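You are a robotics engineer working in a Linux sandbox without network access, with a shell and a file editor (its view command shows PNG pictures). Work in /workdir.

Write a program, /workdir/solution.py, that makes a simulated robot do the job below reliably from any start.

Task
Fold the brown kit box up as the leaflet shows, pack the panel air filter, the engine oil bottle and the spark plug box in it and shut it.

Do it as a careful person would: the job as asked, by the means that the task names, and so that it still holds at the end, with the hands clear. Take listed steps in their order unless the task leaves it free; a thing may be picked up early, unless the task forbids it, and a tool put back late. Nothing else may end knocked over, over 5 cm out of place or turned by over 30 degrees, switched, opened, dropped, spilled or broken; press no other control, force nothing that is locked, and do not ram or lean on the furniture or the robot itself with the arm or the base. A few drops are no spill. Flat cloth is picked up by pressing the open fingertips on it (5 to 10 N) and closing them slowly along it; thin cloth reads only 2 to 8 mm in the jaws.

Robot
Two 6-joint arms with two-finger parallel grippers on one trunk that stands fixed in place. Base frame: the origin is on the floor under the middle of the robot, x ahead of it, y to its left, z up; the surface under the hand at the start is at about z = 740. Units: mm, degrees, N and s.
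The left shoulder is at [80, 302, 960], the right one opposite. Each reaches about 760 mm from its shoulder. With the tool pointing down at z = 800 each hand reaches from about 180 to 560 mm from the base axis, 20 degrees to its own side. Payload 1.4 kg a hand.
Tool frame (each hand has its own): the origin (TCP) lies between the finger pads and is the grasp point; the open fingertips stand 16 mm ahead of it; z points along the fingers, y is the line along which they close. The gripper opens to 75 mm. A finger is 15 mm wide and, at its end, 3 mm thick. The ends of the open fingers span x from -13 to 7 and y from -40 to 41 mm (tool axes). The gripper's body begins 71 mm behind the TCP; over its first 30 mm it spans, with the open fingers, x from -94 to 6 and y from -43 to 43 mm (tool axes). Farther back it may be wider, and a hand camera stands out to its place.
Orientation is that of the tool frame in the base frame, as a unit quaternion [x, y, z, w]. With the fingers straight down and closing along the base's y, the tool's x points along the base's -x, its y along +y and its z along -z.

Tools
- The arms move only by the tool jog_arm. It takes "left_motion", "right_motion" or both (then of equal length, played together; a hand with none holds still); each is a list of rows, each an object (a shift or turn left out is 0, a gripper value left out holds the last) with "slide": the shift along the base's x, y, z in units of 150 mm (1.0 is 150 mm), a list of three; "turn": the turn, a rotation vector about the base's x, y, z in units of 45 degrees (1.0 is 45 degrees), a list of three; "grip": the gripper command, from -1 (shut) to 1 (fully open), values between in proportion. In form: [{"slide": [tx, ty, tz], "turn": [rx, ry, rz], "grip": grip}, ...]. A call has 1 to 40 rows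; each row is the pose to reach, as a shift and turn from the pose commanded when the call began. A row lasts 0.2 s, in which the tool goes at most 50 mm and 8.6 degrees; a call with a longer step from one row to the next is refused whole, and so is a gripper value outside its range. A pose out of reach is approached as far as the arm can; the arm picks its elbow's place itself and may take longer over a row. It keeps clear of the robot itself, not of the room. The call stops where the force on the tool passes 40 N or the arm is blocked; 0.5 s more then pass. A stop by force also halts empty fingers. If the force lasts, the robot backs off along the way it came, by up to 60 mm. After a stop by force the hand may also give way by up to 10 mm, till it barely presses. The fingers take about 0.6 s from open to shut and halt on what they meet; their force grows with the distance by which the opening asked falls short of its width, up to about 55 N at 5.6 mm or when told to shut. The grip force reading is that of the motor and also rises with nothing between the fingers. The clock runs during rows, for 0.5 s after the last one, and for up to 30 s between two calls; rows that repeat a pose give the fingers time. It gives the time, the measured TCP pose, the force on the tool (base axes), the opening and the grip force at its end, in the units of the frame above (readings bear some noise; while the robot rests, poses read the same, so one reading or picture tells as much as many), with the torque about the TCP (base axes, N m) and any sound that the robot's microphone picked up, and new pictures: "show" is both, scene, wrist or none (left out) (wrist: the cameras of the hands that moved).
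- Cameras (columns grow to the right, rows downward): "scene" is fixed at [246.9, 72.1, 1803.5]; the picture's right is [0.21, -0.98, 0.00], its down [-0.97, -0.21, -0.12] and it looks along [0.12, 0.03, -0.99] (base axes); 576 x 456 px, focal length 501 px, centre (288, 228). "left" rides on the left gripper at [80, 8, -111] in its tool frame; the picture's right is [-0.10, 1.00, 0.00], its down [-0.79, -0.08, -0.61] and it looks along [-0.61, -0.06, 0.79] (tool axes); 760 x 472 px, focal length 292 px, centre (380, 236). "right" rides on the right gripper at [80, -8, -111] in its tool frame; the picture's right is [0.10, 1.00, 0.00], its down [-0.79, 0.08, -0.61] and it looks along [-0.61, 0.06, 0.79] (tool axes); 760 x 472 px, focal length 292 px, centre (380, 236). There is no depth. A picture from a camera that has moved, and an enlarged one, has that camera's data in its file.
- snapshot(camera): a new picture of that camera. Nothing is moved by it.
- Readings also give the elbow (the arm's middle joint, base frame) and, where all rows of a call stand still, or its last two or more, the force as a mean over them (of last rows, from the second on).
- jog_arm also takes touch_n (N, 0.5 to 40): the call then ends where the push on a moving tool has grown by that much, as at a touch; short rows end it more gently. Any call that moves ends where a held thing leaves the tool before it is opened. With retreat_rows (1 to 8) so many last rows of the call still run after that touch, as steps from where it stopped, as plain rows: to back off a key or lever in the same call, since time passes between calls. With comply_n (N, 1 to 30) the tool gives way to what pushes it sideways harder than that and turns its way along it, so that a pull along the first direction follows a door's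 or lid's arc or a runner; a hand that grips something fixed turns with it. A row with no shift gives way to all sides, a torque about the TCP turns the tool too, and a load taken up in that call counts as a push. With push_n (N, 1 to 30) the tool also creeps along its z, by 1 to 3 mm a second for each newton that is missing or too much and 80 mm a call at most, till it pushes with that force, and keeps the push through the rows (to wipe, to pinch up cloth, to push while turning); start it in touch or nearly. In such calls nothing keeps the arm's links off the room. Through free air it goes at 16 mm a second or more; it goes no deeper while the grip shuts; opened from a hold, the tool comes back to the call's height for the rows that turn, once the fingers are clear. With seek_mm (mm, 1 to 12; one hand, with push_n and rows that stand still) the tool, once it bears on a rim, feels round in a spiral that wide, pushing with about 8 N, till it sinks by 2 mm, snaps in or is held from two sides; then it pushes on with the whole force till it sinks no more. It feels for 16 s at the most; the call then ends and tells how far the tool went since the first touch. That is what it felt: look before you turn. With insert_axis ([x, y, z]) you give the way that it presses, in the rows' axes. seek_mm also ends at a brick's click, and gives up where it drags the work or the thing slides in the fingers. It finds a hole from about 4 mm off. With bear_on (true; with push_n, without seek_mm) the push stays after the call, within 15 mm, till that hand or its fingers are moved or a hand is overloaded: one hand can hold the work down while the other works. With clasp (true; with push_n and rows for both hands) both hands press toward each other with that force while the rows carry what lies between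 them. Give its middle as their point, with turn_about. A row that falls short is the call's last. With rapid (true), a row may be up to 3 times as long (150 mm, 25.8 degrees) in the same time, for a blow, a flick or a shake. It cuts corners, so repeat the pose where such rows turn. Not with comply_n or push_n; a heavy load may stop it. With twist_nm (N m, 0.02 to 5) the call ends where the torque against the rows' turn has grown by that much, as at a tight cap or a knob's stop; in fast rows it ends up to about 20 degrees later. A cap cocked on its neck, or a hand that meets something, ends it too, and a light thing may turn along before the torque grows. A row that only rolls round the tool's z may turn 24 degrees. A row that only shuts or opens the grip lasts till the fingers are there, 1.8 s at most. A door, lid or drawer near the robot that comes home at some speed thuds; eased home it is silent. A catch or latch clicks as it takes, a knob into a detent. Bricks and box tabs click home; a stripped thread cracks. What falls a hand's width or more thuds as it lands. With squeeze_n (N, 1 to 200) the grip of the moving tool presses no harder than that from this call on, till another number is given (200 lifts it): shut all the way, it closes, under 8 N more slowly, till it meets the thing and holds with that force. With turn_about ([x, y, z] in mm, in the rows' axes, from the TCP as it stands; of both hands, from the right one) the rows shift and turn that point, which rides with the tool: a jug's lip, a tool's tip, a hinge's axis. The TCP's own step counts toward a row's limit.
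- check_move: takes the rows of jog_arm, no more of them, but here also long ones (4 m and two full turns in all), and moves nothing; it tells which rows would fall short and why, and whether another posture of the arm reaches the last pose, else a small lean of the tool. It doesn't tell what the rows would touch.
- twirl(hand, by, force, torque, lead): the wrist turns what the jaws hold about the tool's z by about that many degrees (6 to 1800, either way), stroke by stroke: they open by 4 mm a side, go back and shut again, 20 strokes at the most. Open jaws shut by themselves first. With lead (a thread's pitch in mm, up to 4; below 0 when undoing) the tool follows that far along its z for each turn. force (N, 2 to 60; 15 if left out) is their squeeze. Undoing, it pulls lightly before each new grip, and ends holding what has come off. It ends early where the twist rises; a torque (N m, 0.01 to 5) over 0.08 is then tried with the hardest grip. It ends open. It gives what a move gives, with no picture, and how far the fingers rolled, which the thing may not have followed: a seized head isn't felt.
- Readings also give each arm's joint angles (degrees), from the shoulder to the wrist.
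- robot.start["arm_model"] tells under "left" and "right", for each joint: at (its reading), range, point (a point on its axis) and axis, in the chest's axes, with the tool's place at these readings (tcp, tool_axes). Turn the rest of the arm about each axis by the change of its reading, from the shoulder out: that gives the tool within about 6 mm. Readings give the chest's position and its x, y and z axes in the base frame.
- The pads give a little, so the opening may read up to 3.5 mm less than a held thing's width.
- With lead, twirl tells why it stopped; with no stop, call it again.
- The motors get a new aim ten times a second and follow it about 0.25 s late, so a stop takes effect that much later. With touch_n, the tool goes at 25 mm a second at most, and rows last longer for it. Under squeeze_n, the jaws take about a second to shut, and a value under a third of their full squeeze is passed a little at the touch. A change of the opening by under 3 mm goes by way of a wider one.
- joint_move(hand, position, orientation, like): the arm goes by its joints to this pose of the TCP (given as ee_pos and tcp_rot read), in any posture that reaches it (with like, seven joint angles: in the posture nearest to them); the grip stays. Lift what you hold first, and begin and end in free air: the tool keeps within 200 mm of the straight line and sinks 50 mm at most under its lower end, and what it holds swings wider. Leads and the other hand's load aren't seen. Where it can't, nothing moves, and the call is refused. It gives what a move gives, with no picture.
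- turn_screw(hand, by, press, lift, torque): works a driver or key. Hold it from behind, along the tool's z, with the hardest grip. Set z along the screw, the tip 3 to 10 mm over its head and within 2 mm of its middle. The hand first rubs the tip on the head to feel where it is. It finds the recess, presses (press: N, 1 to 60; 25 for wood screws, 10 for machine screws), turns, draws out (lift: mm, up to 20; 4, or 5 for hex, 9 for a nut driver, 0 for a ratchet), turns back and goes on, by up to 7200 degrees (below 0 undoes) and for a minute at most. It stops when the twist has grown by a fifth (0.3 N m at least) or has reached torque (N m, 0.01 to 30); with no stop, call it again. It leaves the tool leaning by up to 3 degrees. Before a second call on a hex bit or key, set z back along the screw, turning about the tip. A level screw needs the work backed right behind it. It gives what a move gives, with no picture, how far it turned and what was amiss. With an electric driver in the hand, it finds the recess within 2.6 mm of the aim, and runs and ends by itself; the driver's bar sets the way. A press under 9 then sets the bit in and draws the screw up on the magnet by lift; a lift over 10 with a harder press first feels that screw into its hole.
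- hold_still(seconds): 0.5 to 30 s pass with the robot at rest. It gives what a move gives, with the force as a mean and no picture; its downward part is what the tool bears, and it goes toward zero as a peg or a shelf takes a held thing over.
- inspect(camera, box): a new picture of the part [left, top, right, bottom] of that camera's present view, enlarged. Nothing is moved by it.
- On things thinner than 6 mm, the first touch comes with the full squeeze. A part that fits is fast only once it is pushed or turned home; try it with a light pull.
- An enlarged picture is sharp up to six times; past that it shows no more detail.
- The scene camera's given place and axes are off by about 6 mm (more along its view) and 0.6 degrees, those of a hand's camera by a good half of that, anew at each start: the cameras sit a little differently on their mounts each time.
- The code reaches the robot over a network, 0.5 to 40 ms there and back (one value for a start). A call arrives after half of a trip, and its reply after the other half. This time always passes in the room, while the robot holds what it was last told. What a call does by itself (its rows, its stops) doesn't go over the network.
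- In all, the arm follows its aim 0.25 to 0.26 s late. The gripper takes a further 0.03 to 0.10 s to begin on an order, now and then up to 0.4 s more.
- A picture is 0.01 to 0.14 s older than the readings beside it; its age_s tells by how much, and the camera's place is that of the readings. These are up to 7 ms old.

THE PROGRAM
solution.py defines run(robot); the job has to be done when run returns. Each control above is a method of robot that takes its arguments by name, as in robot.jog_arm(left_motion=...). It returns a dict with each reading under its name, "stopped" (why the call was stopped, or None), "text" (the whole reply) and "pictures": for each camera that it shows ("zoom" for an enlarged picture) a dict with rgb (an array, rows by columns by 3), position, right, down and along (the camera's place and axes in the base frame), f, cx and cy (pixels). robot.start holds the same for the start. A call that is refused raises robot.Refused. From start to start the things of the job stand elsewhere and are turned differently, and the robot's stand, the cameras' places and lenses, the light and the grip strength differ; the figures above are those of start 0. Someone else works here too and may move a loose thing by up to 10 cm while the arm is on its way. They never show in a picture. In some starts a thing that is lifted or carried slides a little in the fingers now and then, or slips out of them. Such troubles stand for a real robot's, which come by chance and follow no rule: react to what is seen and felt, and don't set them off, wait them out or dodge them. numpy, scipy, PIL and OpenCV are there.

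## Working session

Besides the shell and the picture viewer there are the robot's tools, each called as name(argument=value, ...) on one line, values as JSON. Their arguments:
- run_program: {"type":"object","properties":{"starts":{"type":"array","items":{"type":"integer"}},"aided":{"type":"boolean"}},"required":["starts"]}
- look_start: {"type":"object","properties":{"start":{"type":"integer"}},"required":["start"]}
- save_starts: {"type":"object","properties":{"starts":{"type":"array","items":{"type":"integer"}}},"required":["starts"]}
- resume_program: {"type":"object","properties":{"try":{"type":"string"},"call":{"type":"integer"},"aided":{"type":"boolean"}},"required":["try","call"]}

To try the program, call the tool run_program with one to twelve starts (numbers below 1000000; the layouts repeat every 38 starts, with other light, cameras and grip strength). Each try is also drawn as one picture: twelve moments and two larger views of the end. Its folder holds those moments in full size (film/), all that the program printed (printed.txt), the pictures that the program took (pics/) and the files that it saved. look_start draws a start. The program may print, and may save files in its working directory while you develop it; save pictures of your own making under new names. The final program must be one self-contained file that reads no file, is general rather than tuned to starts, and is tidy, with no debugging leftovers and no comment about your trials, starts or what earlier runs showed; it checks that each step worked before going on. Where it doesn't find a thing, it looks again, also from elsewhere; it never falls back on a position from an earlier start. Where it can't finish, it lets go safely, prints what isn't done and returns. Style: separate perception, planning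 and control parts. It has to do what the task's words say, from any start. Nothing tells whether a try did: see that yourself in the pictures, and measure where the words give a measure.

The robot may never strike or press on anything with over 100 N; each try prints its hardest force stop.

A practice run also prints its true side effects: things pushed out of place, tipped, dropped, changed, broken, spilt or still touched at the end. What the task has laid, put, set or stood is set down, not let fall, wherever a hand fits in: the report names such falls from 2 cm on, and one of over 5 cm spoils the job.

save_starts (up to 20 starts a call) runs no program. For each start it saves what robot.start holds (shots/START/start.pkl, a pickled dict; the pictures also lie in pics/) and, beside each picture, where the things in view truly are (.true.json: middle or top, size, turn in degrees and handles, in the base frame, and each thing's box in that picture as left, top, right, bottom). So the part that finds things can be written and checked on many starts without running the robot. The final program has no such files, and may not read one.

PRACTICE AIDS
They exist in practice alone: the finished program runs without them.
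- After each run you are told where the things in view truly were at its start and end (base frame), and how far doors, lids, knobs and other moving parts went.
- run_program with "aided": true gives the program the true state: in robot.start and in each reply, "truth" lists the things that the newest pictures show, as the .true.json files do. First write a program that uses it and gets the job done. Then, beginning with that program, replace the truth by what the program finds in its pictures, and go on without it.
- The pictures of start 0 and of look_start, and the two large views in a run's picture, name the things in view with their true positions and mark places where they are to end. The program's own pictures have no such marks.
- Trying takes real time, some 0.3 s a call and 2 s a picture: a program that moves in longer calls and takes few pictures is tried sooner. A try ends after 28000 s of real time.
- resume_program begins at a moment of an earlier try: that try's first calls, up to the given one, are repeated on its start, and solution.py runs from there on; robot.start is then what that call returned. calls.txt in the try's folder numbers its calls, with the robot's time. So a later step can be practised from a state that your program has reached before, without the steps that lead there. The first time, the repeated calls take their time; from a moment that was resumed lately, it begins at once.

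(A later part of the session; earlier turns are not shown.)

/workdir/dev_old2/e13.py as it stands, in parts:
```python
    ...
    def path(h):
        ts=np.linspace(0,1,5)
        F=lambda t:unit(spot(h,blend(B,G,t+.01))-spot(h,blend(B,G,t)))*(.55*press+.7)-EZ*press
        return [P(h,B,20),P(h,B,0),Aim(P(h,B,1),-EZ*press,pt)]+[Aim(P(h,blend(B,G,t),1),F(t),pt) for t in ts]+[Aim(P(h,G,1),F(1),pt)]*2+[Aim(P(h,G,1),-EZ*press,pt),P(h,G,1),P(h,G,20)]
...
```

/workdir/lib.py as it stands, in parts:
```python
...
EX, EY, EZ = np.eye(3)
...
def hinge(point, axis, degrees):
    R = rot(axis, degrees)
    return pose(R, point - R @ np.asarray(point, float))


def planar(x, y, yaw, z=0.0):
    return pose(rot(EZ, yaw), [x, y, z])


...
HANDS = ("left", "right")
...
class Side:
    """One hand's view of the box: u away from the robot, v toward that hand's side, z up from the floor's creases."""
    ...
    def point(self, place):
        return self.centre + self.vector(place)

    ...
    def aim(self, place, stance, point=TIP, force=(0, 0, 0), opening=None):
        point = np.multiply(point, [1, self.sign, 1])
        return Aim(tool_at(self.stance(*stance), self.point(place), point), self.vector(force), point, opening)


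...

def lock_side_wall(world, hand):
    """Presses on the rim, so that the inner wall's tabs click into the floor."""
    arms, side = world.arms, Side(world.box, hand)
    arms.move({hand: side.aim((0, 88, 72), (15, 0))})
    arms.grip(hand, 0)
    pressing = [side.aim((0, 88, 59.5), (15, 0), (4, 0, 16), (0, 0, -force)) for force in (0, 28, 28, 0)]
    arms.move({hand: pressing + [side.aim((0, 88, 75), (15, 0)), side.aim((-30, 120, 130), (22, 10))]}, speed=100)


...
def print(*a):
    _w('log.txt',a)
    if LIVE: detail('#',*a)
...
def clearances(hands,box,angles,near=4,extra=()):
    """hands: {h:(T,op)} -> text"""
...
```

run_program(starts=[18,4,25,22,0,13,6,37], aided=true)

```text
start 18: the program ran to its end; ended at 163 s after 203 calls; force stops 0; side effects: none; picture: runs/079_start18/film.png
truly, at the start (base frame, mm): brown kit box middle [253.0, -5.0, 741.0], turned -81.0 degrees; panel air filter middle [394.0, 252.0, 750.0], turned -98.0 degrees; brown kit box inside top [257.0, -4.0, 743.0], turned -81.0 degrees; engine oil bottle middle [339.0, -368.0, 752.0], turned 71.0 degrees; spark plug box middle [292.0, 254.0, 752.0], turned -62.0 degrees; brown kit box right back ear middle [357.0, -105.0, 741.0], turned to 0.0 degrees (shut 90.0, open 0.0); brown kit box right outer wall middle [273.0, -126.0, 741.0], turned to -0.0 degrees (shut 90.0, open 0.0); brown kit box right wall top middle [278.0, -158.0, 741.0], turned to 0.0 degrees (shut 90.0, open 0.0); brown kit box right inner wall middle [283.0, -189.0, 741.0], turned to 0.0 degrees (shut 90.0, open 0.0); brown kit box back wall middle [340.0, 9.0, 741.0], turned to -0.0 degrees (shut 90.0, open 0.0); brown kit box right lid wing middle [443.0, -79.0, 741.0],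 turned to 0.0 degrees (shut 90.0, open 0.0); brown kit box right front ear middle [186.0, -133.0, 741.0], turned to -0.0 degrees (shut 90.0, open 0.0); brown kit box left back ear middle [320.0, 124.0, 741.0], turned to 0.0 degrees (shut 90.0, open 0.0); brown kit box lid middle [425.0, 23.0, 741.0], turned to -0.0 degrees (shut 90.0, open 0.0); brown kit box left wall top middle [228.0, 148.0, 741.0], turned to 0.0 degrees (shut 90.0, open 0.0); brown kit box front wall middle [166.0, -19.0, 741.0], turned to 0.0 degrees (shut 90.0, open 0.0)
truly, at the end (base frame, mm): brown kit box middle [253.0, -5.0, 741.0], turned -81.0 degrees; panel air filter middle [394.0, 252.0, 750.0], turned -98.0 degrees; brown kit box inside top [257.0, -4.0, 743.0], turned -81.0 degrees; engine oil bottle middle [333.0, -465.0, 752.0], turned 70.0 degrees; spark plug box middle [415.0, 455.0, 752.0], turned 13.0 degrees; brown kit box right inner wall middle [283.0, -189.0, 741.0], turned to 0.0 degrees (shut 90.0, open 0.0); brown kit box left inner wall middle [223.0, 179.0, 741.0], turned to 0.0 degrees (shut 90.0, open 0.0); brown kit box right wall top middle [278.0, -158.0, 741.0], turned to 0.0 degrees (shut 90.0, open 0.0); brown kit box left wall top middle [228.0, 148.0, 741.0], turned to 0.0 degrees (shut 90.0, open 0.0); brown kit box right front ear middle [186.0, -133.0, 741.0], turned to -0.0 degrees (shut 90.0, open 0.0); brown kit box right outer wall middle [273.0, -126.0, 741.0], turned to -0.0 degrees (shut 90.0, open 0.0); brown kit box left outer wall middle [233.0, 116.0, 741.0], turned to -0.0 degrees (shut 90.0, open 0.0); brown kit box left back ear middle [320.0, 124.0, 741.0], turned to 0.0 degrees (shut 90.0, open 0.0); brown kit box right back ear middle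 [357.0, -105.0, 741.0], turned to 0.0 degrees (shut 90.0, open 0.0); brown kit box left front ear middle [148.0, 96.0, 741.0], turned to -0.0 degrees (shut 90.0, open 0.0); brown kit box left lid wing middle [409.0, 125.0, 741.0], turned to 0.0 degrees (shut 90.0, open 0.0)
truly, parts that move: brown kit box right back ear turns from 90 (shut) to 0 (open) degrees: 0 at the start, 0 to 0 on the way, 0 at the end; brown kit box right outer wall turns from 90 (shut) to 0 (open) degrees: -0 at the start, -0 to -0 on the way, -0 at the end; brown kit box right wall top turns from 90 (shut) to 0 (open) degrees: 0 at the start, 0 to 0 on the way, 0 at the end; brown kit box right inner wall turns from 90 (shut) to 0 (open) degrees: 0 at the start, 0 to 0 on the way, 0 at the end; brown kit box back wall turns from 90 (shut) to 0 (open) degrees: -0 at the start, -0 to -0 on the way, -0 at the end; brown kit box right lid wing turns from 90 (shut) to 0 (open) degrees: 0 at the start, 0 to 0 on the way, 0 at the end; brown kit box right front ear turns from 90 (shut) to 0 (open) degrees: -0 at the start, -0 to -0 on the way, -0 at the end; brown kit box left back ear turns from 90 (shut) to 0 (open) degrees: 0 at the start, 0 to 0 on the way, 0 at the end

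start 4: the program ran to its end; ended at 554 s after 422 calls; force stops 0; side effects: none; picture: runs/079_start4/film.png
truly, at the start (base frame, mm): brown kit box middle [531.0, -28.0, 741.0], turned 101.0 degrees; panel air filter middle [554.0, 335.0, 750.0], turned -80.0 degrees; brown kit box inside top [527.0, -29.0, 743.0], turned 101.0 degrees; engine oil bottle middle [545.0, -376.0, 752.0], turned -52.0 degrees; spark plug box middle [684.0, 139.0, 752.0], turned 87.0 degrees; brown kit box tuck flap middle [279.0, -77.0, 741.0], turned to -0.0 degrees (shut 90.0, open 0.0); brown kit box left lid wing middle [378.0, -163.0, 741.0], turned to 0.0 degrees (shut 90.0, open 0.0); brown kit box right lid wing middle [339.0, 40.0, 741.0], turned to 0.0 degrees (shut 90.0, open 0.0); brown kit box lid middle [360.0, -61.0, 741.0], turned to -0.0 degrees (shut 90.0, open 0.0); brown kit box right back ear middle [424.0, 70.0, 741.0], turned to 0.0 degrees (shut 90.0, open 0.0); brown kit box left back ear middle [468.0, -158.0, 741.0], turned to 0.0 degrees (shut 90.0, open 0.0); brown kit box back wall middle [445.0, -45.0, 741.0], turned to -0.0 degrees (shut 90.0, open 0.0); brown kit box right inner wall middle [496.0, 155.0, 741.0], turned to 0.0 degrees (shut 90.0, open 0.0); brown kit box right wall top middle [502.0, 124.0, 741.0], turned to 0.0 degrees (shut 90.0, open 0.0); brown kit box right outer wall middle [508.0, 92.0, 741.0], turned to -0.0 degrees (shut 90.0, open 0.0); brown kit box left outer wall middle [554.0, -148.0, 741.0], turned to -0.0 degrees (shut 90.0, open 0.0)
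truly, at the end (base frame, mm): brown kit box middle [434.0, -16.0, 741.0], turned -84.0 degrees; engine oil bottle middle [442.0, -59.0, 755.0], turned 7.0 degrees; spark plug box middle [439.0, -10.0, 755.0], turned -175.0 degrees; brown kit box right front ear middle [409.0, -109.0, 772.0], turned to 89.5 degrees (shut 90.0, open 0.0); brown kit box right wall top middle [444.0, -105.0, 799.0], turned to 92.6 degrees (shut 90.0, open 0.0); brown kit box left wall top middle [424.0, 74.0, 800.0], turned to 82.5 degrees (shut 90.0, open 0.0); brown kit box right outer wall middle [444.0, -109.0, 771.0], turned to 89.5 degrees (shut 90.0, open 0.0); brown kit box right inner wall middle [444.0, -101.0, 771.0], turned to 86.7 degrees (shut 90.0, open 0.0); brown kit box right lid wing middle [446.0, -97.0, 776.0], turned to 88.9 degrees (shut 90.0, open 0.0); brown kit box left outer wall middle [424.0, 77.0, 771.0], turned to 89.5 degrees (shut 90.0, open 0.0); brown kit box left inner wall middle [425.0, 70.0, 772.0], turned to 96.7 degrees (shut 90.0, open 0.0); brown kit box left lid wing middle [428.0, 67.0, 776.0], turned to 88.9 degrees (shut 90.0, open 0.0); brown kit box front wall middle [373.0, -22.0, 770.0], turned to 84.6 degrees (shut 90.0, open 0.0); brown kit box tuck flap middle [380.0, -22.0, 769.0], turned to 84.8 degrees (shut 90.0, open 0.0); brown kit box lid middle [438.0, -15.0, 797.0], turned to 94.2 degrees (shut 90.0, open 0.0)
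truly, parts that move: brown kit box tuck flap turns from 90 (shut) to 0 (open) degrees: -0 at the start, -1.1 to 108.4 on the way, 84.8 at the end; brown kit box left lid wing turns from 90 (shut) to 0 (open) degrees: 0 at the start, -1.5 to 91.8 on the way, 88.9 at the end; brown kit box right lid wing turns from 90 (shut) to 0 (open) degrees: 0 at the start, 0 to 92.4 on the way, 88.9 at the end; brown kit box lid turns from 90 (shut) to 0 (open) degrees: -0 at the start, -26.7 to 94.3 on the way, 94.2 at the end; brown kit box right back ear turns from 90 (shut) to 0 (open) degrees: 0 at the start, -7.9 to 171.2 on the way, 89.5 at the end; brown kit box left back ear turns from 90 (shut) to 0 (open) degrees: 0 at the start, -5 to 167.2 on the way, 89.5 at the end; brown kit box back wall turns from 90 (shut) to 0 (open) degrees: -0 at the start, -0 to 139.5 on the way, 88.1 at the end; brown kit box right inner wall turns from 90 (shut) to 0 (open) degrees: 0 at the start, 0 to 108.9 on the way, 86.7 at the end

start 25: the program ran to its end; ended at 126 s after 153 calls; force stops 0; side effects: none; picture: runs/079_start25/film.png
truly, at the start (base frame, mm): brown kit box middle [418.0, -51.0, 741.0], turned -137.0 degrees; panel air filter middle [671.0, 37.0, 750.0], turned 94.0 degrees; brown kit box inside top [421.0, -54.0, 743.0], turned -137.0 degrees; engine oil bottle middle [327.0, -282.0, 752.0], turned -142.0 degrees; spark plug box middle [518.0, 201.0, 752.0], turned -127.0 degrees; brown kit box front wall middle [358.0, 13.0, 741.0], turned to 0.0 degrees (shut 90.0, open 0.0); brown kit box left front ear middle [442.0, 92.0, 741.0], turned to -0.0 degrees (shut 90.0, open 0.0); brown kit box right front ear middle [274.0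, -68.0, 741.0], turned to -0.0 degrees (shut 90.0, open 0.0); brown kit box right inner wall middle [283.0, -179.0, 741.0], turned to 0.0 degrees (shut 90.0, open 0.0); brown kit box left outer wall middle [507.0, 33.0, 741.0], turned to -0.0 degrees (shut 90.0, open 0.0); brown kit box right wall top middle [306.0, -158.0, 741.0], turned to 0.0 degrees (shut 90.0, open 0.0); brown kit box right outer wall middle [329.0, -135.0, 741.0], turned to -0.0 degrees (shut 90.0, open 0.0); brown kit box left wall top middle [530.0, 56.0, 741.0], turned to 0.0 degrees (shut 90.0, open 0.0); brown kit box right back ear middle [393.0, -194.0, 741.0], turned to 0.0 degrees (shut 90.0, open 0.0); brown kit box left inner wall middle [553.0, 77.0, 741.0], turned to 0.0 degrees (shut 90.0, open 0.0); brown kit box back wall middle [479.0, -115.0, 741.0], turned to -0.0 degrees (shut 90.0, open 0.0)
truly, at the end (base frame, mm): brown kit box middle [418.0, -51.0, 742.0], turned -136.0 degrees; panel air filter middle [671.0, 37.0, 750.0], turned 94.0 degrees; brown kit box inside top [421.0, -54.0, 743.0], turned -136.0 degrees; engine oil bottle middle [423.0, -171.0, 755.0], turned -170.0 degrees; spark plug box middle [518.0, 201.0, 752.0], turned -127.0 degrees; brown kit box right inner wall middle [283.0, -180.0, 742.0], turned to -0.0 degrees (shut 90.0, open 0.0); brown kit box right wall top middle [306.0, -158.0, 742.0], turned to -0.0 degrees (shut 90.0, open 0.0); brown kit box right back ear middle [394.0, -194.0, 742.0], turned to 0.0 degrees (shut 90.0, open 0.0); brown kit box right outer wall middle [329.0, -136.0, 742.0], turned to 0.0 degrees (shut 90.0, open 0.0); brown kit box right lid wing middle [464.0, -250.0, 742.0], turned to 0.0 degrees (shut 90.0, open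 0.0); brown kit box right front ear middle [274.0, -69.0, 742.0], turned to 0.0 degrees (shut 90.0, open 0.0); brown kit box left front ear middle [442.0, 91.0, 742.0], turned to -0.0 degrees (shut 90.0, open 0.0); brown kit box back wall middle [479.0, -115.0, 741.0], turned to -0.0 degrees (shut 90.0, open 0.0); brown kit box lid middle [538.0, -178.0, 741.0], turned to 0.0 degrees (shut 90.0, open 0.0); box leaflet middle [645.0, -404.0, 873.0], turned -136.0 degrees; brown kit box front wall middle [358.0, 12.0, 742.0], turned to -0.0 degrees (shut 90.0, open 0.0)
truly, parts that move: brown kit box front wall turns from 90 (shut) to 0 (open) degrees: 0 at the start, 0 to 0 on the way, -0 at the end; brown kit box left front ear turns from 90 (shut) to 0 (open) degrees: -0 at the start, -0 to -0 on the way, -0 at the end; brown kit box right front ear turns from 90 (shut) to 0 (open) degrees: -0 at the start, -0 to -0 on the way, 0 at the end; brown kit box right inner wall turns from 90 (shut) to 0 (open) degrees: 0 at the start, 0 to 0 on the way, -0 at the end; brown kit box left outer wall turns from 90 (shut) to 0 (open) degrees: -0 at the start, -0 to -0 on the way, -0 at the end; brown kit box right wall top turns from 90 (shut) to 0 (open) degrees: 0 at the start, 0 to 0 on the way, -0 at the end; brown kit box right outer wall turns from 90 (shut) to 0 (open) degrees: -0 at the start, -0 to -0 on the way, 0 at the end; brown kit box left wall top turns from 90 (shut) to 0 (open) degrees: 0 at the start, 0 to 0 on the way, 0 at the end

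start 22: the program ran to its end; ended at 231 s after 234 calls; force stops 0; side effects: none; picture: runs/079_start22/film.png
truly, at the start (base frame, mm): brown kit box middle [483.0, -96.0, 741.0], turned 43.0 degrees; panel air filter middle [329.0, 290.0, 750.0], turned 93.0 degrees; brown kit box inside top [480.0, -93.0, 743.0], turned 43.0 degrees; engine oil bottle middle [542.0, -378.0, 752.0], turned -58.0 degrees; spark plug box middle [575.0, 349.0, 752.0], turned 77.0 degrees; brown kit box tuck flap middle [308.0, 93.0, 741.0], turned to -0.0 degrees (shut 90.0, open 0.0); brown kit box lid middle [364.0, 32.0, 741.0], turned to -0.0 degrees (shut 90.0, open 0.0); brown kit box left lid wing middle [287.0, -37.0, 741.0], turned to 0.0 degrees (shut 90.0, open 0.0); brown kit box right lid wing middle [439.0, 103.0, 741.0], turned to 0.0 degrees (shut 90.0, open 0.0); brown kit box back wall middle [423.0, -31.0, 741.0], turned to -0.0 degrees (shut 90.0, open 0.0); brown kit box left back ear middle [339.0, -111.0, 741.0], turned to 0.0 degrees (shut 90.0, open 0.0); brown kit box left inner wall middle [346.0, -223.0, 741.0], turned to 0.0 degrees (shut 90.0, open 0.0); brown kit box right back ear middle [509.0, 47.0, 741.0], turned to 0.0 degrees (shut 90.0, open 0.0); brown kit box left front ear middle [457.0, -238.0, 741.0], turned to -0.0 degrees (shut 90.0, open 0.0); brown kit box left wall top middle [369.0, -201.0, 741.0], turned to 0.0 degrees (shut 90.0, open 0.0); brown kit box left outer wall middle [393.0, -179.0, 741.0], turned to -0.0 degrees (shut 90.0, open 0.0)
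truly, at the end (base frame, mm): brown kit box middle [495.0, -131.0, 742.0], turned 36.0 degrees; panel air filter middle [419.0, 453.0, 750.0], turned -168.0 degrees; brown kit box inside top [493.0, -128.0, 743.0], turned 36.0 degrees; engine oil bottle middle [576.0, -375.0, 752.0], turned -4.0 degrees; spark plug box middle [575.0, 349.0, 752.0], turned 77.0 degrees; brown kit box left inner wall middle [344.0, -241.0, 743.0], turned to 0.4 degrees (shut 90.0, open 0.0); brown kit box left wall top middle [370.0, -222.0, 742.0], turned to 0.5 degrees (shut 90.0, open 0.0); brown kit box left outer wall middle [396.0, -203.0, 742.0], turned to 0.6 degrees (shut 90.0, open 0.0); brown kit box left front ear middle [452.0, -269.0, 742.0], turned to 1.1 degrees (shut 90.0, open 0.0); brown kit box left back ear middle [350.0, -129.0, 742.0], turned to 1.3 degrees (shut 90.0, open 0.0); brown kit box tuck flap middle [343.0, 77.0, 742.0], turned to 0.1 degrees (shut 90.0, open 0.0); brown kit box left lid wing middle [308.0, -50.0, 742.0], turned to 1.4 degrees (shut 90.0, open 0.0); brown kit box front wall middle [547.0, -202.0, 742.0], turned to 0.0 degrees (shut 90.0, open 0.0); brown kit box back wall middle [443.0, -60.0, 741.0], turned to 0.2 degrees (shut 90.0, open 0.0); brown kit box right lid wing middle [475.0, 72.0, 742.0], turned to 0.1 degrees (shut 90.0, open 0.0); brown kit box lid middle [392.0, 10.0, 742.0], turned to 0.2 degrees (shut 90.0, open 0.0)
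truly, parts that move: brown kit box tuck flap turns from 90 (shut) to 0 (open) degrees: -0 at the start, -0 to 0.1 on the way, 0.1 at the end; brown kit box lid turns from 90 (shut) to 0 (open) degrees: -0 at the start, -0.5 to 0.2 on the way, 0.2 at the end; brown kit box left lid wing turns from 90 (shut) to 0 (open) degrees: 0 at the start, -0.2 to 1.4 on the way, 1.4 at the end; brown kit box right lid wing turns from 90 (shut) to 0 (open) degrees: 0 at the start, -0.1 to 0.1 on the way, 0.1 at the end; brown kit box back wall turns from 90 (shut) to 0 (open) degrees: -0 at the start, -0 to 0.4 on the way, 0.2 at the end; brown kit box left back ear turns from 90 (shut) to 0 (open) degrees: 0 at the start, 0 to 1.3 on the way, 1.3 at the end; brown kit box left inner wall turns from 90 (shut) to 0 (open) degrees: 0 at the start, 0 to 0.4 on the way, 0.4 at the end; brown kit box right back ear turns from 90 (shut) to 0 (open) degrees: 0 at the start, 0 to 0 on the way, 0 at the end

start 0: the program ran to its end; ended at 263 s after 272 calls; force stops 0; side effects: none; picture: runs/079_start0/film.png
truly, at the start (base frame, mm): brown kit box middle [296.0, 149.0, 741.0], turned -89.0 degrees; panel air filter middle [563.0, 373.0, 750.0], turned 110.0 degrees; brown kit box inside top [300.0, 149.0, 743.0], turned -89.0 degrees; engine oil bottle middle [460.0, -225.0, 752.0], turned -126.0 degrees; spark plug box middle [435.0, 350.0, 752.0], turned 119.0 degrees; brown kit box left inner wall middle [294.0, 336.0, 741.0], turned to 0.0 degrees (shut 90.0, open 0.0); brown kit box left wall top middle [295.0, 304.0, 741.0], turned to 0.0 degrees (shut 90.0, open 0.0); brown kit box right wall top middle [298.0, -6.0, 741.0], turned to 0.0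 degrees (shut 90.0, open 0.0); brown kit box right outer wall middle [298.0, 26.0, 741.0], turned to -0.0 degrees (shut 90.0, open 0.0); brown kit box right inner wall middle [298.0, -38.0, 741.0], turned to 0.0 degrees (shut 90.0, open 0.0); brown kit box left outer wall middle [295.0, 271.0, 741.0], turned to -0.0 degrees (shut 90.0, open 0.0); brown kit box right front ear middle [211.0, 32.0, 741.0], turned to -0.0 degrees (shut 90.0, open 0.0); brown kit box left front ear middle [208.0, 264.0, 741.0], turned to -0.0 degrees (shut 90.0, open 0.0); brown kit box left back ear middle [382.0, 266.0, 741.0], turned to 0.0 degrees (shut 90.0, open 0.0); brown kit box right back ear middle [384.0, 34.0, 741.0], turned to 0.0 degrees (shut 90.0, open 0.0); brown kit box front wall middle [209.0, 148.0, 741.0], turned to -0.0 degrees (shut 90.0, open 0.0)
truly, at the end (base frame, mm): brown kit box middle [296.0, 149.0, 741.0], turned -89.0 degrees; panel air filter middle [563.0, 373.0, 750.0], turned 110.0 degrees; brown kit box inside top [300.0, 149.0, 743.0], turned -89.0 degrees; engine oil bottle middle [576.0, -343.0, 752.0], turned 177.0 degrees; spark plug box middle [413.0, 448.0, 752.0], turned -168.0 degrees; brown kit box left inner wall middle [294.0, 336.0, 741.0], turned to 0.0 degrees (shut 90.0, open 0.0); brown kit box left wall top middle [295.0, 304.0, 741.0], turned to 0.0 degrees (shut 90.0, open 0.0); brown kit box left front ear middle [208.0, 264.0, 741.0], turned to -0.0 degrees (shut 90.0, open 0.0); brown kit box left outer wall middle [295.0, 271.0, 741.0], turned to -0.0 degrees (shut 90.0, open 0.0); brown kit box left back ear middle [382.0, 266.0, 741.0], turned to 0.0 degrees (shut 90.0, open 0.0); brown kit box front wall middle [209.0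, 148.0, 741.0], turned to -0.0 degrees (shut 90.0, open 0.0); brown kit box left lid wing middle [471.0, 254.0, 741.0], turned to 0.0 degrees (shut 90.0, open 0.0); brown kit box back wall middle [385.0, 150.0, 741.0], turned to -0.0 degrees (shut 90.0, open 0.0); brown kit box lid middle [471.0, 151.0, 741.0], turned to -0.0 degrees (shut 90.0, open 0.0); brown kit box right front ear middle [211.0, 32.0, 741.0], turned to -0.0 degrees (shut 90.0, open 0.0); brown kit box right inner wall middle [298.0, -38.0, 741.0], turned to 0.0 degrees (shut 90.0, open 0.0)
truly, parts that move: brown kit box left inner wall turns from 90 (shut) to 0 (open) degrees: 0 at the start, 0 to 0 on the way, 0 at the end; brown kit box left wall top turns from 90 (shut) to 0 (open) degrees: 0 at the start, 0 to 0 on the way, 0 at the end; brown kit box right wall top turns from 90 (shut) to 0 (open) degrees: 0 at the start, 0 to 0 on the way, 0 at the end; brown kit box right outer wall turns from 90 (shut) to 0 (open) degrees: -0 at the start, -0 to -0 on the way, -0 at the end; brown kit box right inner wall turns from 90 (shut) to 0 (open) degrees: 0 at the start, 0 to 0 on the way, 0 at the end; brown kit box left outer wall turns from 90 (shut) to 0 (open) degrees: -0 at the start, -0 to -0 on the way, -0 at the end; brown kit box right front ear turns from 90 (shut) to 0 (open) degrees: -0 at the start, -0 to -0 on the way, -0 at the end; brown kit box left front ear turns from 90 (shut) to 0 (open) degrees: -0 at the start, -0 to -0 on the way, -0 at the end

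start 13: the program ran to its end; ended at 572 s after 422 calls; force stops 3, the hardest at 50 N; side effects: none; picture: runs/079_start13/film.png
truly, at the start (base frame, mm): brown kit box middle [381.0, -143.0, 741.0], turned -4.0 degrees; panel air filter middle [515.0, 244.0, 750.0], turned 90.0 degrees; brown kit box inside top [381.0, -139.0, 743.0], turned -4.0 degrees; engine oil bottle middle [468.0, -388.0, 752.0], turned -52.0 degrees; spark plug box middle [311.0, 236.0, 752.0], turned 70.0 degrees; brown kit box front wall middle [375.0, -230.0, 741.0], turned to 0.0 degrees (shut 90.0, open 0.0); brown kit box left lid wing middle [290.0, 40.0, 741.0], turned to 0.0 degrees (shut 90.0, open 0.0); brown kit box tuck flap middle [399.0, 114.0, 741.0], turned to -0.0 degrees (shut 90.0, open 0.0); brown kit box left front ear middle [259.0, -221.0, 741.0], turned to -0.0 degrees (shut 90.0, open 0.0); brown kit box left outer wall middle [259.0, -134.0, 741.0], turned to -0.0 degrees (shut 90.0, open 0.0); brown kit box lid middle [393.0, 31.0, 741.0], turned to -0.0 degrees (shut 90.0, open 0.0); brown kit box left wall top middle [227.0, -132.0, 741.0], turned to -0.0 degrees (shut 90.0, open 0.0); brown kit box back wall middle [387.0, -55.0, 741.0], turned to -0.0 degrees (shut 90.0, open 0.0); brown kit box right front ear middle [491.0, -238.0, 741.0], turned to -0.0 degrees (shut 90.0, open 0.0); brown kit box left back ear middle [271.0, -48.0, 741.0], turned to 0.0 degrees (shut 90.0, open 0.0); brown kit box right outer wall middle [503.0, -152.0, 741.0], turned to -0.0 degrees (shut 90.0, open 0.0)
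truly, at the end (base frame, mm): brown kit box middle [429.0, 13.0, 741.0], turned -91.0 degrees; panel air filter middle [572.0, 267.0, 750.0], turned 179.0 degrees; brown kit box inside top [433.0, 12.0, 743.0], turned -91.0 degrees; engine oil bottle middle [570.0, -368.0, 752.0], turned -3.0 degrees; spark plug box middle [565.0, 374.0, 752.0], turned 4.0 degrees; brown kit box right wall top middle [427.0, -119.0, 790.0], turned to 14.3 degrees (shut 90.0, open 0.0); brown kit box right inner wall middle [427.0, -101.0, 813.0], turned to 68.2 degrees (shut 90.0, open 0.0); brown kit box left wall top middle [431.0, 103.0, 800.0], turned to 80.1 degrees (shut 90.0, open 0.0); brown kit box left lid wing middle [490.0, 115.0, 858.0], turned to -1.3 degrees (shut 90.0, open 0.0); brown kit box left outer wall middle [431.0, 106.0, 771.0], turned to 89.6 degrees (shut 90.0, open 0.0); brown kit box right outer wall middle [427.0, -99.0, 764.0], turned to 50.6 degrees (shut 90.0, open 0.0); brown kit box right lid wing middle [486.0, -92.0, 858.0], turned to 0.0 degrees (shut 90.0, open 0.0); brown kit box left inner wall middle [430.0, 99.0, 772.0], turned to 99.0 degrees (shut 90.0, open 0.0); brown kit box right front ear middle [395.0, -72.0, 769.0], turned to 101.6 degrees (shut 90.0, open 0.0); brown kit box left back ear middle [463.0, 102.0, 769.0], turned to 89.6 degrees (shut 90.0, open 0.0); brown kit box right back ear middle [460.0, -73.0, 769.0], turned to 101.6 degrees (shut 90.0, open 0.0)
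truly, parts that move: brown kit box front wall turns from 90 (shut) to 0 (open) degrees: 0 at the start, 0 to 141.2 on the way, 91.3 at the end; brown kit box left lid wing turns from 90 (shut) to 0 (open) degrees: 0 at the start, -1.5 to 0 on the way, -1.3 at the end; brown kit box tuck flap turns from 90 (shut) to 0 (open) degrees: -0 at the start, -1.2 to 6.4 on the way, -0.9 at the end; brown kit box left front ear turns from 90 (shut) to 0 (open) degrees: -0 at the start, -13.5 to 172 on the way, 89.6 at the end; brown kit box left outer wall turns from 90 (shut) to 0 (open) degrees: -0 at the start, -0 to 91.3 on the way, 89.6 at the end; brown kit box lid turns from 90 (shut) to 0 (open) degrees: -0 at the start, -26.8 to 52 on the way, -2.4 at the end; brown kit box left wall top turns from 90 (shut) to 0 (open) degrees: -0 at the start, -0 to 87.9 on the way, 80.1 at the end; brown kit box back wall turns from 90 (shut) to 0 (open) degrees: -0 at the start, -0 to 139.3 on the way, 91.3 at the end

start 6: the program ran to its end; ended at 578 s after 453 calls; force stops 1, the hardest at 50 N; side effects: kit box on the floor; picture: runs/079_start6/film.png
truly, at the start (base frame, mm): brown kit box middle [499.0, -140.0, 741.0], turned 5.0 degrees; panel air filter middle [565.0, 255.0, 750.0], turned -141.0 degrees; brown kit box inside top [499.0, -137.0, 743.0], turned 5.0 degrees; engine oil bottle middle [361.0, -422.0, 752.0], turned -137.0 degrees; spark plug box middle [465.0, 367.0, 752.0], turned 167.0 degrees; brown kit box left lid wing middle [381.0, 26.0, 741.0], turned to 0.0 degrees (shut 90.0, open 0.0); brown kit box left inner wall middle [313.0, -156.0, 741.0], turned to -0.0 degrees (shut 90.0, open 0.0); brown kit box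 left wall top middle [345.0, -154.0, 741.0], turned to -0.0 degrees (shut 90.0, open 0.0); brown kit box left outer wall middle [377.0, -151.0, 741.0], turned to -0.0 degrees (shut 90.0, open 0.0); brown kit box tuck flap middle [477.0, 116.0, 741.0], turned to -0.0 degrees (shut 90.0, open 0.0); brown kit box left back ear middle [376.0, -64.0, 741.0], turned to 0.0 degrees (shut 90.0, open 0.0); brown kit box left front ear middle [391.0, -237.0, 741.0], turned to -0.0 degrees (shut 90.0, open 0.0); brown kit box lid middle [484.0, 33.0, 741.0], turned to -0.0 degrees (shut 90.0, open 0.0); brown kit box back wall middle [491.0, -53.0, 741.0], turned to -0.0 degrees (shut 90.0, open 0.0); brown kit box front wall middle [506.0, -228.0, 741.0], turned to 0.0 degrees (shut 90.0, open 0.0); brown kit box right lid wing middle [587.0, 43.0, 741.0], turned to 0.0 degrees (shut 90.0, open 0.0)
truly, at the end (base frame, mm): brown kit box middle [310.0, -58.0, 61.0], turned -90.0 degrees; panel air filter middle [583.0, 296.0, 750.0], turned 180.0 degrees; engine oil bottle middle [583.0, -379.0, 752.0], turned 175.0 degrees; spark plug box middle [415.0, 451.0, 752.0], turned -168.0 degrees
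truly, parts that move: brown kit box left lid wing turns from 90 (shut) to 0 (open) degrees: 0 at the start, -0.5 to 0.1 on the way, -0.5 at the end; brown kit box left inner wall turns from 90 (shut) to 0 (open) degrees: -0 at the start, -0 to 111 on the way, 101.8 at the end; brown kit box left wall top turns from 90 (shut) to 0 (open) degrees: -0 at the start, -0 to 79.8 on the way, 77.7 at the end; brown kit box left outer wall turns from 90 (shut) to 0 (open) degrees: -0 at the start, -0 to 91.6 on the way, 89.6 at the end; brown kit box tuck flap turns from 90 (shut) to 0 (open) degrees: -0 at the start, -1.3 to 6.2 on the way, -1 at the end; brown kit box left back ear turns from 90 (shut) to 0 (open) degrees: 0 at the start, -4.3 to 169.1 on the way, 89.9 at the end; brown kit box left front ear turns from 90 (shut) to 0 (open) degrees: -0 at the start, -9.8 to 172 on the way, 89.5 at the end; brown kit box lid turns from 90 (shut) to 0 (open) degrees: -0 at the start, -27.9 to 53.4 on the way, -6.2 at the end

start 37: the program ran to its end; ended at 576 s after 438 calls; force stops 1, the hardest at 53 N; side effects: kit box front is still touched; kit box left front ear is still touched; kit box left side is still touched; kit box left roll is still touched; kit box left inner is still touched; picture: runs/079_start37/film.png
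truly, at the start (base frame, mm): brown kit box middle [426.0, -120.0, 741.0], turned -72.0 degrees; panel air filter middle [604.0, 187.0, 750.0], turned 66.0 degrees; brown kit box inside top [429.0, -119.0, 743.0], turned -72.0 degrees; engine oil bottle middle [424.0, -390.0, 752.0], turned 33.0 degrees; spark plug box middle [412.0, 183.0, 752.0], turned -122.0 degrees; brown kit box front wall middle [342.0, -148.0, 741.0], turned to 0.0 degrees (shut 90.0, open 0.0); brown kit box right front ear middle [380.0, -257.0, 741.0], turned to -0.0 degrees (shut 90.0, open 0.0); brown kit box right outer wall middle [464.0, -236.0, 741.0], turned to -0.0 degrees (shut 90.0, open 0.0); brown kit box right wall top middle [475.0, -267.0, 741.0], turned to 0.0 degrees (shut 90.0, open 0.0); brown kit box left front ear middle [307.0, -37.0, 741.0], turned to -0.0 degrees (shut 90.0, open 0.0); brown kit box right inner wall middle [485.0, -297.0, 741.0], turned to 0.0 degrees (shut 90.0, open 0.0); brown kit box back wall middle [509.0, -92.0, 741.0], turned to -0.0 degrees (shut 90.0, open 0.0); brown kit box left outer wall middle [387.0, -4.0, 741.0], turned to -0.0 degrees (shut 90.0, open 0.0); brown kit box right back ear middle [545.0, -203.0, 741.0], turned to 0.0 degrees (shut 90.0, open 0.0); brown kit box left wall top middle [377.0, 27.0, 741.0], turned to 0.0 degrees (shut 90.0, open 0.0); brown kit box left back ear middle [471.0, 17.0, 741.0], turned to 0.0 degrees (shut 90.0, open 0.0)
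truly, at the end (base frame, mm): brown kit box middle [247.0, 299.0, 877.0], turned -99.0 degrees; panel air filter middle [403.0, 451.0, 750.0], turned 12.0 degrees; brown kit box inside top [250.0, 297.0, 879.0], turned -99.0 degrees; engine oil bottle middle [580.0, -410.0, 752.0], turned -6.0 degrees; spark plug box middle [567.0, 335.0, 752.0], turned -178.0 degrees; brown kit box left inner wall middle [245.0, 367.0, 986.0], turned to 146.9 degrees (shut 90.0, open 0.0); brown kit box left outer wall middle [254.0, 378.0, 967.0], turned to 30.3 degrees (shut 90.0, open 0.0); brown kit box left front ear middle [218.0, 362.0, 949.0], turned to 87.7 degrees (shut 90.0, open 0.0); brown kit box left back ear middle [285.0, 324.0, 972.0], turned to 98.5 degrees (shut 90.0, open 0.0); brown kit box front wall middle [183.0, 304.0, 883.0], turned to 92.3 degrees (shut 90.0, open 0.0); brown kit box back wall middle [301.0, 258.0, 913.0], turned to 63.5 degrees (shut 90.0, open 0.0); brown kit box left lid wing middle [319.0, 274.0, 1046.0], turned to -0.9 degrees (shut 90.0, open 0.0); brown kit box lid middle [307.0, 200.0, 976.0], turned to -4.4 degrees (shut 90.0, open 0.0); brown kit box right front ear middle [197.0, 234.0, 831.0], turned to 100.7 degrees (shut 90.0, open 0.0); brown kit box right back ear middle [264.0, 191.0, 851.0], turned to 79.0 degrees (shut 90.0, open 0.0); brown kit box right outer wall middle [231.0, 208.0, 797.0], turned to 5.5 degrees (shut 90.0, open 0.0)
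truly, parts that move: brown kit box front wall turns from 90 (shut) to 0 (open) degrees: 0 at the start, 0 to 140.2 on the way, 92.3 at the end; brown kit box right front ear turns from 90 (shut) to 0 (open) degrees: -0 at the start, -11.3 to 172 on the way, 100.7 at the end; brown kit box right outer wall turns from 90 (shut) to 0 (open) degrees: -0 at the start, -0 to 21.9 on the way, 5.5 at the end; brown kit box right wall top turns from 90 (shut) to 0 (open) degrees: 0 at the start, -0.3 to 7.6 on the way, 1 at the end; brown kit box left front ear turns from 90 (shut) to 0 (open) degrees: -0 at the start, -11.3 to 172 on the way, 87.7 at the end; brown kit box right inner wall turns from 90 (shut) to 0 (open) degrees: 0 at the start, -0.2 to 6.4 on the way, 1 at the end; brown kit box back wall turns from 90 (shut) to 0 (open) degrees: -0 at the start, -0 to 139.4 on the way, 63.5 at the end; brown kit box left outer wall turns from 90 (shut) to 0 (open) degrees: -0 at the start, -0 to 91.1 on the way, 30.3 at the end
```

```bash
cd /workdir; ./lg 079 "tuck|wings" | cut -c1-1400
```

```text
== 079_start0 61:park-plug 77:park-oil 93:slide [stopped in row 2 (left hand): the arm was blocked (hand on something outside)] [NOTE 104 left hand out of reach row 2 (row 2: the arm would meet the other arm; short by 3.0 mm and 0.0 degrees)] [NOTE 107 right hand out of reach row 1 (row 1: the arm would meet the other arm; short by 19.0 mm and 1.0 degrees)] 113:slide [stopped in row 2 (left hand): the arm was blocked (arm near the other arm)] 133:slide [same] 153:slide [same] 173:slide [same] 192:slide [same] 212:slide [same] 232:slide [same] 252:slide [same] 271:slide [Not done: could not slide the blank between the hands.] [end call 271 clock 263 real 468]
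== 079_start13 61:park-plug 77:park-oil [the fingers missed the engine oil bottle] 92:park-air 108:park-oil 124:slide 137:slide 149:pry-front 170:pry-lid 190:back 218:front 236:carry 247:ears-l 266:ears-r 285:roll-l [NOTE 310 heard click, click] 318:roll-r 343:roll-r [stopped in row 2 (right hand): the force on the tool passed its limit at 41 N] 364:roll-r [same] 389:carry 400:roll-r [same] 421:roll-r [Not done: could not roll the right side wall over.] [end call 421 clock 572 real 1303]
== 079_start18 78:park-plug 98:park-oil [the fingers missed the engine oil bottle] 117:park-oil [the engine oil bottle has moved] [NOTE 124 right hand out of reach row 4 (row 4: joint 4 at its end (1 is at the shoulder); short by 12.0 mm and 0.0 degrees)] 134:park-oil [same] 151:park-oil [same] 168:park-oil [same] 185:park-oil [same] 202:park-oil [Not done: could not move the engine oil bottle aside.] [end call 202 clock 163 real 357]
== 079_start22 61:park-air 77:park-oil 93:slide [NOTE 100 left hand out of reach row 3 (row 3: the arm would meet the other arm; short by 4.0 mm and 0.0 degrees)] [left hand out of reach] [NOTE 104 left hand out of reach row 5 (row 5: joint 4 at its end (1 is at the shoulder); short by 10.0 mm and 0.0 degrees)] [NOTE 107 right hand out of reach row 4 (row 4: the arm would meet the other arm; short by 18.0 mm and 0.0 degrees)] 113:slide [right hand out of reach] 128:slide [same] 143:slide [same] [NOTE 153 right hand out of reach row 4 (row 4: joint 4 at its end (1 is at the shoulder); short by 12.0 mm and 0.0 degrees)] 158:slide [same] 173:slide [same] 188:slide [same] 203:slide [same] 218:slide [same] 233:slide [Not done: could not slide the blank between the hands.] [end call 233 clock 231 real 423]
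== 079_start25 61:park-oil 77:park-oil 93:park-oil 109:park-oil 125:park-oil 141:park-oil [the engine oil bottle has moved] 152:park-oil [Not done: could not move the engine oil bottle aside.] [end call 152 clock 126 real 287]
== 079_start37 65:park-plug 81:park-oil 97:park-air 106:park-air 122:slide 135:slide 148:pry-front 169:pry-lid 189:back 217:front 235:carry 246:ears-l 265:ears-r 284:roll-l 317:roll-l 343:roll-l [stopped in row 6 (left hand): the force on the tool passed its limit at 53 N] 370:roll-l 396:carry [NOTE 398 right hand out of reach row 21 (row 21: the arm would meet the robot's body; short by 21.0 mm and 2.0 degrees)] [right hand out of reach] 404:carry [same] 413:carry [same] 421:carry [same] 429:carry [same] 437:carry [Not done: could not turn the box to face the robot.] [end call 437 clock 576 real 1364]
== 079_start4 61:park-oil [the engine oil bottle has moved] 77:slide 90:slide 103:pry-front 124:pry-lid 144:back 172:front 190:carry 201:ears-l 220:ears-r 239:roll-l [NOTE 264 heard click, click] 272:roll-r [NOTE 286 right hand out of reach row 1 (row 1: the arm can't take that pose from this posture; short by 0.0 mm and 3.0 degr] [NOTE 289 heard click, click] 297:pack-air 320:pack-oil 339:pack-plug 352:pack-plug 371:wings {(421.8,-12.7,-85.7) F=85 B=88 lid=59 tuck=38 Lw=88 Lo=90 Lt=80 Li=100 Rw=88 Ro=90 Rt=93 Ri=87} 397:tuck {(425.1,-12.2,-83.6) F=85 B=88 lid=94 tuck=85 Lw=89 Lo=90 Lt=82 Li=97 Rw=89 Ro=90 Rt=93 Ri=87} 421:None [The box is folded, packed and shut.] [end call 421 clock 554 real 1227]
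== 079_start6 61:park-oil 77:park-plug 93:slide 105:park-air 121:slide 135:slide 149:pry-front 171:pry-lid 192:back 220:front 238:carry 249:ears-l 268:ears-r 287:roll-l 320:roll-r 345:roll-r [stopped in row 6 (right hand): the force on the tool passed its limit at 50 N] 370:roll-r [NOTE 386 heard click, click] 394:carry [NOTE 396 right hand out of reach row 10 (row 10: joint 6 at its end (1 is at the shoulder); short by 7.0 mm and 5.0 degrees] [right hand out of reach] [NOTE 398 right hand out of reach row 1 (row 1: joint 6 at its end (1 is at the shoulder); short by 11.0 mm and 1.0 degrees)] [NOTE 399 right hand out of reach row 4 (row 4: joint 4, 6 at its end (1 is at the shoulder); short by 14.0 mm and 0.0 degre] [NOTE 399 heard thud, thud] 404:carry [the right hand missed the front wall] 416:carry [same] 428:carry [same] 440:carry [same] 452:carry [Not done: could not turn the box to face the robot.] [end call 452 clock 578 real 1237]
```

```bash
cd /workdir; f(){ ./dt $1 $2 $3 | sed -E "s/ $4\[[^o]*o[0-9.]+//; s/lock_side_wall/lock/" | cut -c1-150; echo; }; f 079_start13 301 307 r; f 079_start13 326 333 l; f 079_start37 300 307 r; f 079_start6 303 313 r; f 079_start6 328 335 l; f 079_start4 255 261 r;  f 079_start4 280 286 l
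```

```text
301 fsw l[2 70 45]F[4 -1 -6]o47.9 LFe=108 Lo=91 Lt=68 LBe=108 Li=45 RBe=102 x=414 y=-2 yaw=-85
302 fsw l[4 78 30]F[-1 0 -3]o26.9 LFe=91 Lo=89 Lt=88 LBe=92 Li=63
 STOP 303 stopped in row 2 (left hand): the held thing left the tool
303 fsw l[5 83 31]F[2 -2 0]o15.6 LFe=89 Lt=78 LBe=89 Li=91 x=416
304 fsw l[5 83 31]F[-1 1 -1]o14.3 Lt=75 Li=95
305 fsw l[5 83 31]F[-1 1 0]o14.3 
306 fsw l[4 86 11]F[1 0 -1]o9.9 Lt=72 Li=108
307 fsw l[-4 92 7]F[0 1 0]o29.9 

326 fsw r[1 72 43]F[3 -2 -5]o47.9 RFe=105 Ro=91 Rt=66 RBe=105 Ri=51
327 fsw r[3 80 29]F[0 0 -4]o26.9 RFe=93 Rt=92 RBe=93 Ri=60
328 fsw r[3 84 30]F[-2 1 -2]o17.7 Rt=82 Ri=83
329 fsw r[3 84 29]F[-1 1 -2]o17.7 
330 fsw r[3 84 29]F[-1 1 -2]o17.3 
331 fsw r[1 89 10]F[1 -2 0]o8.8 RFe=90 Rt=70 RBe=90 Ri=110
332 fsw r[-3 89 8]F[0 0 -1]o29.9 Ro=89 Ri=100
333 lock r[-2 90 72]F[4 -1 0]o29.9 RFe=88 Ro=60 Rt=48 RBe=88 Ri=58

300 fsw l[5 66 44]F[2 -1 -7]o48.3 LFe=111 Lo=91 RBe=103 Lt=59 LBe=109 Li=54 x=412 y=-14 yaw=-85
301 fsw l[6 77 29]F[-1 1 -2]o29.2 LFe=89 Lo=88 Lt=82 LBe=92 Li=70
302 fsw l[6 81 30]F[-1 2 -1]o16.8 LFe=91 Lo=90 Lt=79 Li=88
303 fsw l[6 81 30]F[-2 2 -2]o16.8 
304 fsw l[6 81 30]F[-2 2 -2]o16.8 
305 fsw l[7 83 14]F[-2 2 -5]o12.2 Lt=70 LBe=90 Li=108
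306 fsw l[-4 90 8]F[0 0 -2]o30.2 
307 lock l[-1 89 72]F[5 -2 0]o30.2 LFe=88 Lo=57 RBe=100 Lt=45 Li=61 x=418 y=-9 yaw=-88

303 fsw l[1 71 44]F[4 -1 -5]o47.7 Li=49 Lt=64 Lo=92 LBe=109 LFe=107 RBe=97 x=427 y=-4 yaw=-90
304 fsw l[4 79 29]F[1 0 -4]o29.3 Li=69 Lt=79 Lo=89 LBe=91 LFe=90
 STOP 305 stopped in row 2 (left hand): the held thing left the tool
305 fsw l[4 85 30]F[-1 1 0]o15.4 Li=102 Lt=67
306 fsw l[4 86 30]F[-1 1 0]o9.0 Li=111 Lt=69 y=-6
307 fsw l[4 86 30]F[-2 2 0]o9.0 
308 fsw l[4 88 14]F[5 -2 -10]o9.0 Li=105 Lt=75
309 fsw l[-5 93 7]F[1 0 -4]o30.0 
310 lock l[-3 90 70]F[2 0 0]o30.0 
311 lock l[-2 91 71]F[1 0 0]o0.0 
312 lock l[-31 121 129]F[-3 1 0]o0.0 Lt=77
313 leave l[-31 122 130]F[-3 2 1]o0.0 y=-3

328 fsw r[1 71 44]F[2 0 -6]o48.3 F=85 Ro=92 RBe=106 Rt=65 RFe=108 Ri=49
329 fsw r[3 79 29]F[1 0 -4]o28.9 Ro=90 RBe=92 Rt=89 RFe=92 Ri=59
330 fsw r[3 84 30]F[-2 2 0]o16.2 Rt=79 Ri=87
331 fsw r[3 84 30]F[-1 1 -2]o16.0 
332 fsw r[3 84 30]F[-2 1 -2]o15.9 Ri=89
333 fsw r[0 88 10]F[-3 1 0]o9.0 RBe=90 Rt=70 RFe=90 Ri=110
334 fsw r[-3 88 8]F[0 0 0]o30.1 Ri=99
335 lock r[0 88 72]F[1 0 0]o30.0 Ro=59 RBe=88 Rt=46 Ri=59

255 fsw l[3 69 44]F[2 -1 -4]o48.0 RBe=104 Lo=90 Lt=64 Li=50 x=427 y=-14 yaw=-84
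256 fsw l[5 75 32]F[0 1 -6]o29.5 LBe=94 Lt=85 Li=62 LFe=92
257 fsw l[6 82 32]F[-2 0 -3]o12.0 LBe=91 Lt=69 Li=108
258 fsw l[4 83 31]F[-1 1 -1]o12.5 Li=104 LFe=90
259 fsw l[4 84 31]F[-2 1 -1]o11.2 Li=108
260 fsw l[3 85 12]F[0 2 -1]o10.0 Lt=78 Li=103 y=-12
261 fsw l[-5 91 8]F[0 0 -1]o30.0 

280 fsw r[1 72 43]F[4 -2 -5]o48.5 RBe=108 Ri=55 Rt=62 Ro=91 RFe=107
281 fsw r[3 80 30]F[1 0 -4]o29.0 RBe=94 Ri=57 Rt=92 RFe=93
282 fsw r[3 85 30]F[0 2 -3]o17.0 Ri=84 Rt=82
283 fsw r[3 85 30]F[0 0 -2]o17.0 
284 fsw r[3 85 30]F[0 0 -2]o17.0 
285 fsw r[2 88 11]F[1 -1 -3]o9.5 RBe=90 Ri=109 Rt=71 RFe=90
# NOTE 286 right hand out of reach, approached as far as the arm can row 1 (row 1: the arm can't take that pose from this posture; short by 0.0 mm and
286 fsw r[2 89 12]F[-1 0 0]o29.8 Ri=106 Rt=73
```

```bash
cd /workdir; f(){ ./dt $1 $2 $3 | sed -E "s/ $4\[[^o]*o[0-9.]+//; s/lock_side_wall/lock/" | cut -c1-150; echo; }; f 079_start13 334 351 l | grep -v "leave\|rest\|clamp"; f 079_start37 323 333 r; f 079_start6 374 386 l; cat > tmp/q1.py <<'E'
import sys;sys.path.insert(0,'/workdir')
from lib import *
B=planar(425,0,-90,741.4);L,R=Side(B,'left'),Side(B,'right')
f={'front':84,'back':88,'lid':-4,**{f'{h} {e} ear':90 for h in HANDS for e in('front','back')},'left outer':90,'left rim':75,'left inner':105}
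Tr=hinge(R.point((59,88,0)),R.axes@EY,4.5)@R.aim((24,85,16),(46,0,-7)).T
for st in ((15,0,0,90),(10,0,0,75),(10,5,0,90),(10,0,0,60),(20,0,0,-60)):
  for T2 in (Tr,R.aim((0,90,36),(25,0),(0,0,0)).T):
    c=clearances({'left':(L.aim((0,86,62),st).T,0),'right':(T2,3)},B,f,near=12)
    builtins.print(st,re.findall('l:[^:]*\\)|ARMS.*',c))
E
python3 tmp/q1.py | sed 's/l:L[a-zA-Z]*([^)]*)//g'
```

```text
334 lock r[-2 89 72]F[-1 0 -1]o0.0 Ro=50
335 lock r[-32 119 128]F[-3 2 1]o0.0 RFe=92 Rt=46 Ri=55
# 343 463s roll the right side wall over
347 straddle_side_wall SW r[-39 179 81]F[1 0 -1]o0.0 
348 straddle_side_wall r[-22 156 71]F[1 0 -2]o58.5 
349 straddle_side_wall r[0 76 61]F[3 -2 -1]o58.5 Ro=78
350 fsw r[-5 87 43]F[8 -3 -18]o56.4 RFe=99 Ro=69 Rt=20 RBe=99 Ri=98
 STOP 351 stopped in row 2 (right hand): the force on the tool passed its limit at 41 N (the readings are from after the
351 fsw r[2 87 43]F[6 -2 -15]o56.1 F=86 RFe=102 RBe=102 x=422
# Trying to roll the right side wall over: stopped in row 2 (right hand): the force on the tool passed its limit at 41 N (the readings are from after 

323 straddle_side_wall SW l[-40 179 81]F[1 0 -3]o0.0 
324 straddle_side_wall l[-21 158 70]F[1 0 -2]o57.8 B=88
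325 straddle_side_wall l[1 77 62]F[-1 -2 0]o57.8 Lo=76 RBe=100 y=-11 yaw=-86
326 fsw l[0 70 45]F[5 -3 -9]o48.1 F=89 LFe=123 Lo=91 Lt=41 LBe=100 Li=73
327 fsw l[12 75 42]F[8 -3 -27]o33.4 LFe=113 RBe=97 Lt=10 LBe=112 Li=110 x=422 y=-14 yaw=-90
328 fsw l[9 83 35]F[0 0 -4]o15.3 LFe=90 Lo=89 Lt=54 LBe=90 Li=112
329 fsw l[7 84 34]F[1 -1 -3]o8.4 Lt=60 Li=119
330 fsw l[7 84 34]F[1 -1 -4]o8.4 
331 fsw l[8 88 21]F[11 -4 -28]o8.4 Lt=62 Li=117
332 fsw l[-1 88 9]F[2 0 -6]o29.6 Lt=58 Li=112
333 lock l[-2 90 71]F[3 -1 -1]o29.4 Ro=0 LFe=88 Lo=61 Lt=32 Li=72 y=-12

374 straddle_side_wall SW r[-40 179 81]F[0 -1 -2]o74.3 
375 straddle_side_wall r[-22 157 70]F[0 0 -1]o59.9 
376 straddle_side_wall r[0 77 62]F[1 -2 0]o58.3 Ro=78 Rt=31 Ri=70
377 fsw r[-3 86 42]F[3 -2 -9]o57.0 Ro=70 Rt=22 RFe=92 Ri=95
378 fsw r[2 79 30]F[2 1 -6]o55.3 F=86 Ro=79 Rt=13 RFe=107 Ri=103
379 fsw r[3 80 31]F[1 3 -2]o55.1 RFe=104
380 fsw r[2 80 31]F[1 3 -3]o55.1 
381 fsw r[2 81 31]F[1 2 -3]o55.1 RFe=102
382 fsw r[4 72 15]F[1 2 -7]o52.4 F=91 Ro=85 Rt=15 RFe=116
383 fsw r[4 73 15]F[1 1 -8]o49.3 Rt=-6 RFe=111 Ri=124
384 lock r[0 97 66]F[4 -2 12]o48.4 Li=102 Lt=79 Ro=80 RBe=89 RFe=89 Ri=128 y=-22 z=769 tilt=15
385 lock r[0 97 66]F[4 -2 11]o48.4 
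# NOTE 386 heard click, click
386 lock r[-26 115 127]F[-8 6 12]o48.4 B=88 Ro=48 RBe=85 Rt=-13 Ri=132 x=426 y=-44 z=800 yaw=-98 tilt=30

(15, 0, 0, 90) ['', '', '', 'ARMS j5-j5=1']
(15, 0, 0, 90) ['', '', '', 'ARMS j5-j5=4']
(10, 0, 0, 75) ['', '', '', 'ARMS j5-j5=14']
(10, 0, 0, 75) ['', '', '', 'ARMS j5-j5=3']
(10, 5, 0, 90) ['', '', '', 'ARMS j5-j5=22']
(10, 5, 0, 90) ['', '', '', 'ARMS j5-j5=12']
(10, 0, 0, 60) ['l:lid(f+3=11 body=-1)', 'l:tuck(body=5 j5=11)', '', '', '', 'ARMS body-j5=18']
(10, 0, 0, 60) ['l:lid(f+3=11 body=-1)', 'l:tuck(body=5 j5=11)', '', '', '', 'ARMS j5-j5=14']
(20, 0, 0, -60) ['', '', '']
(20, 0, 0, -60) ['', '', '']
```

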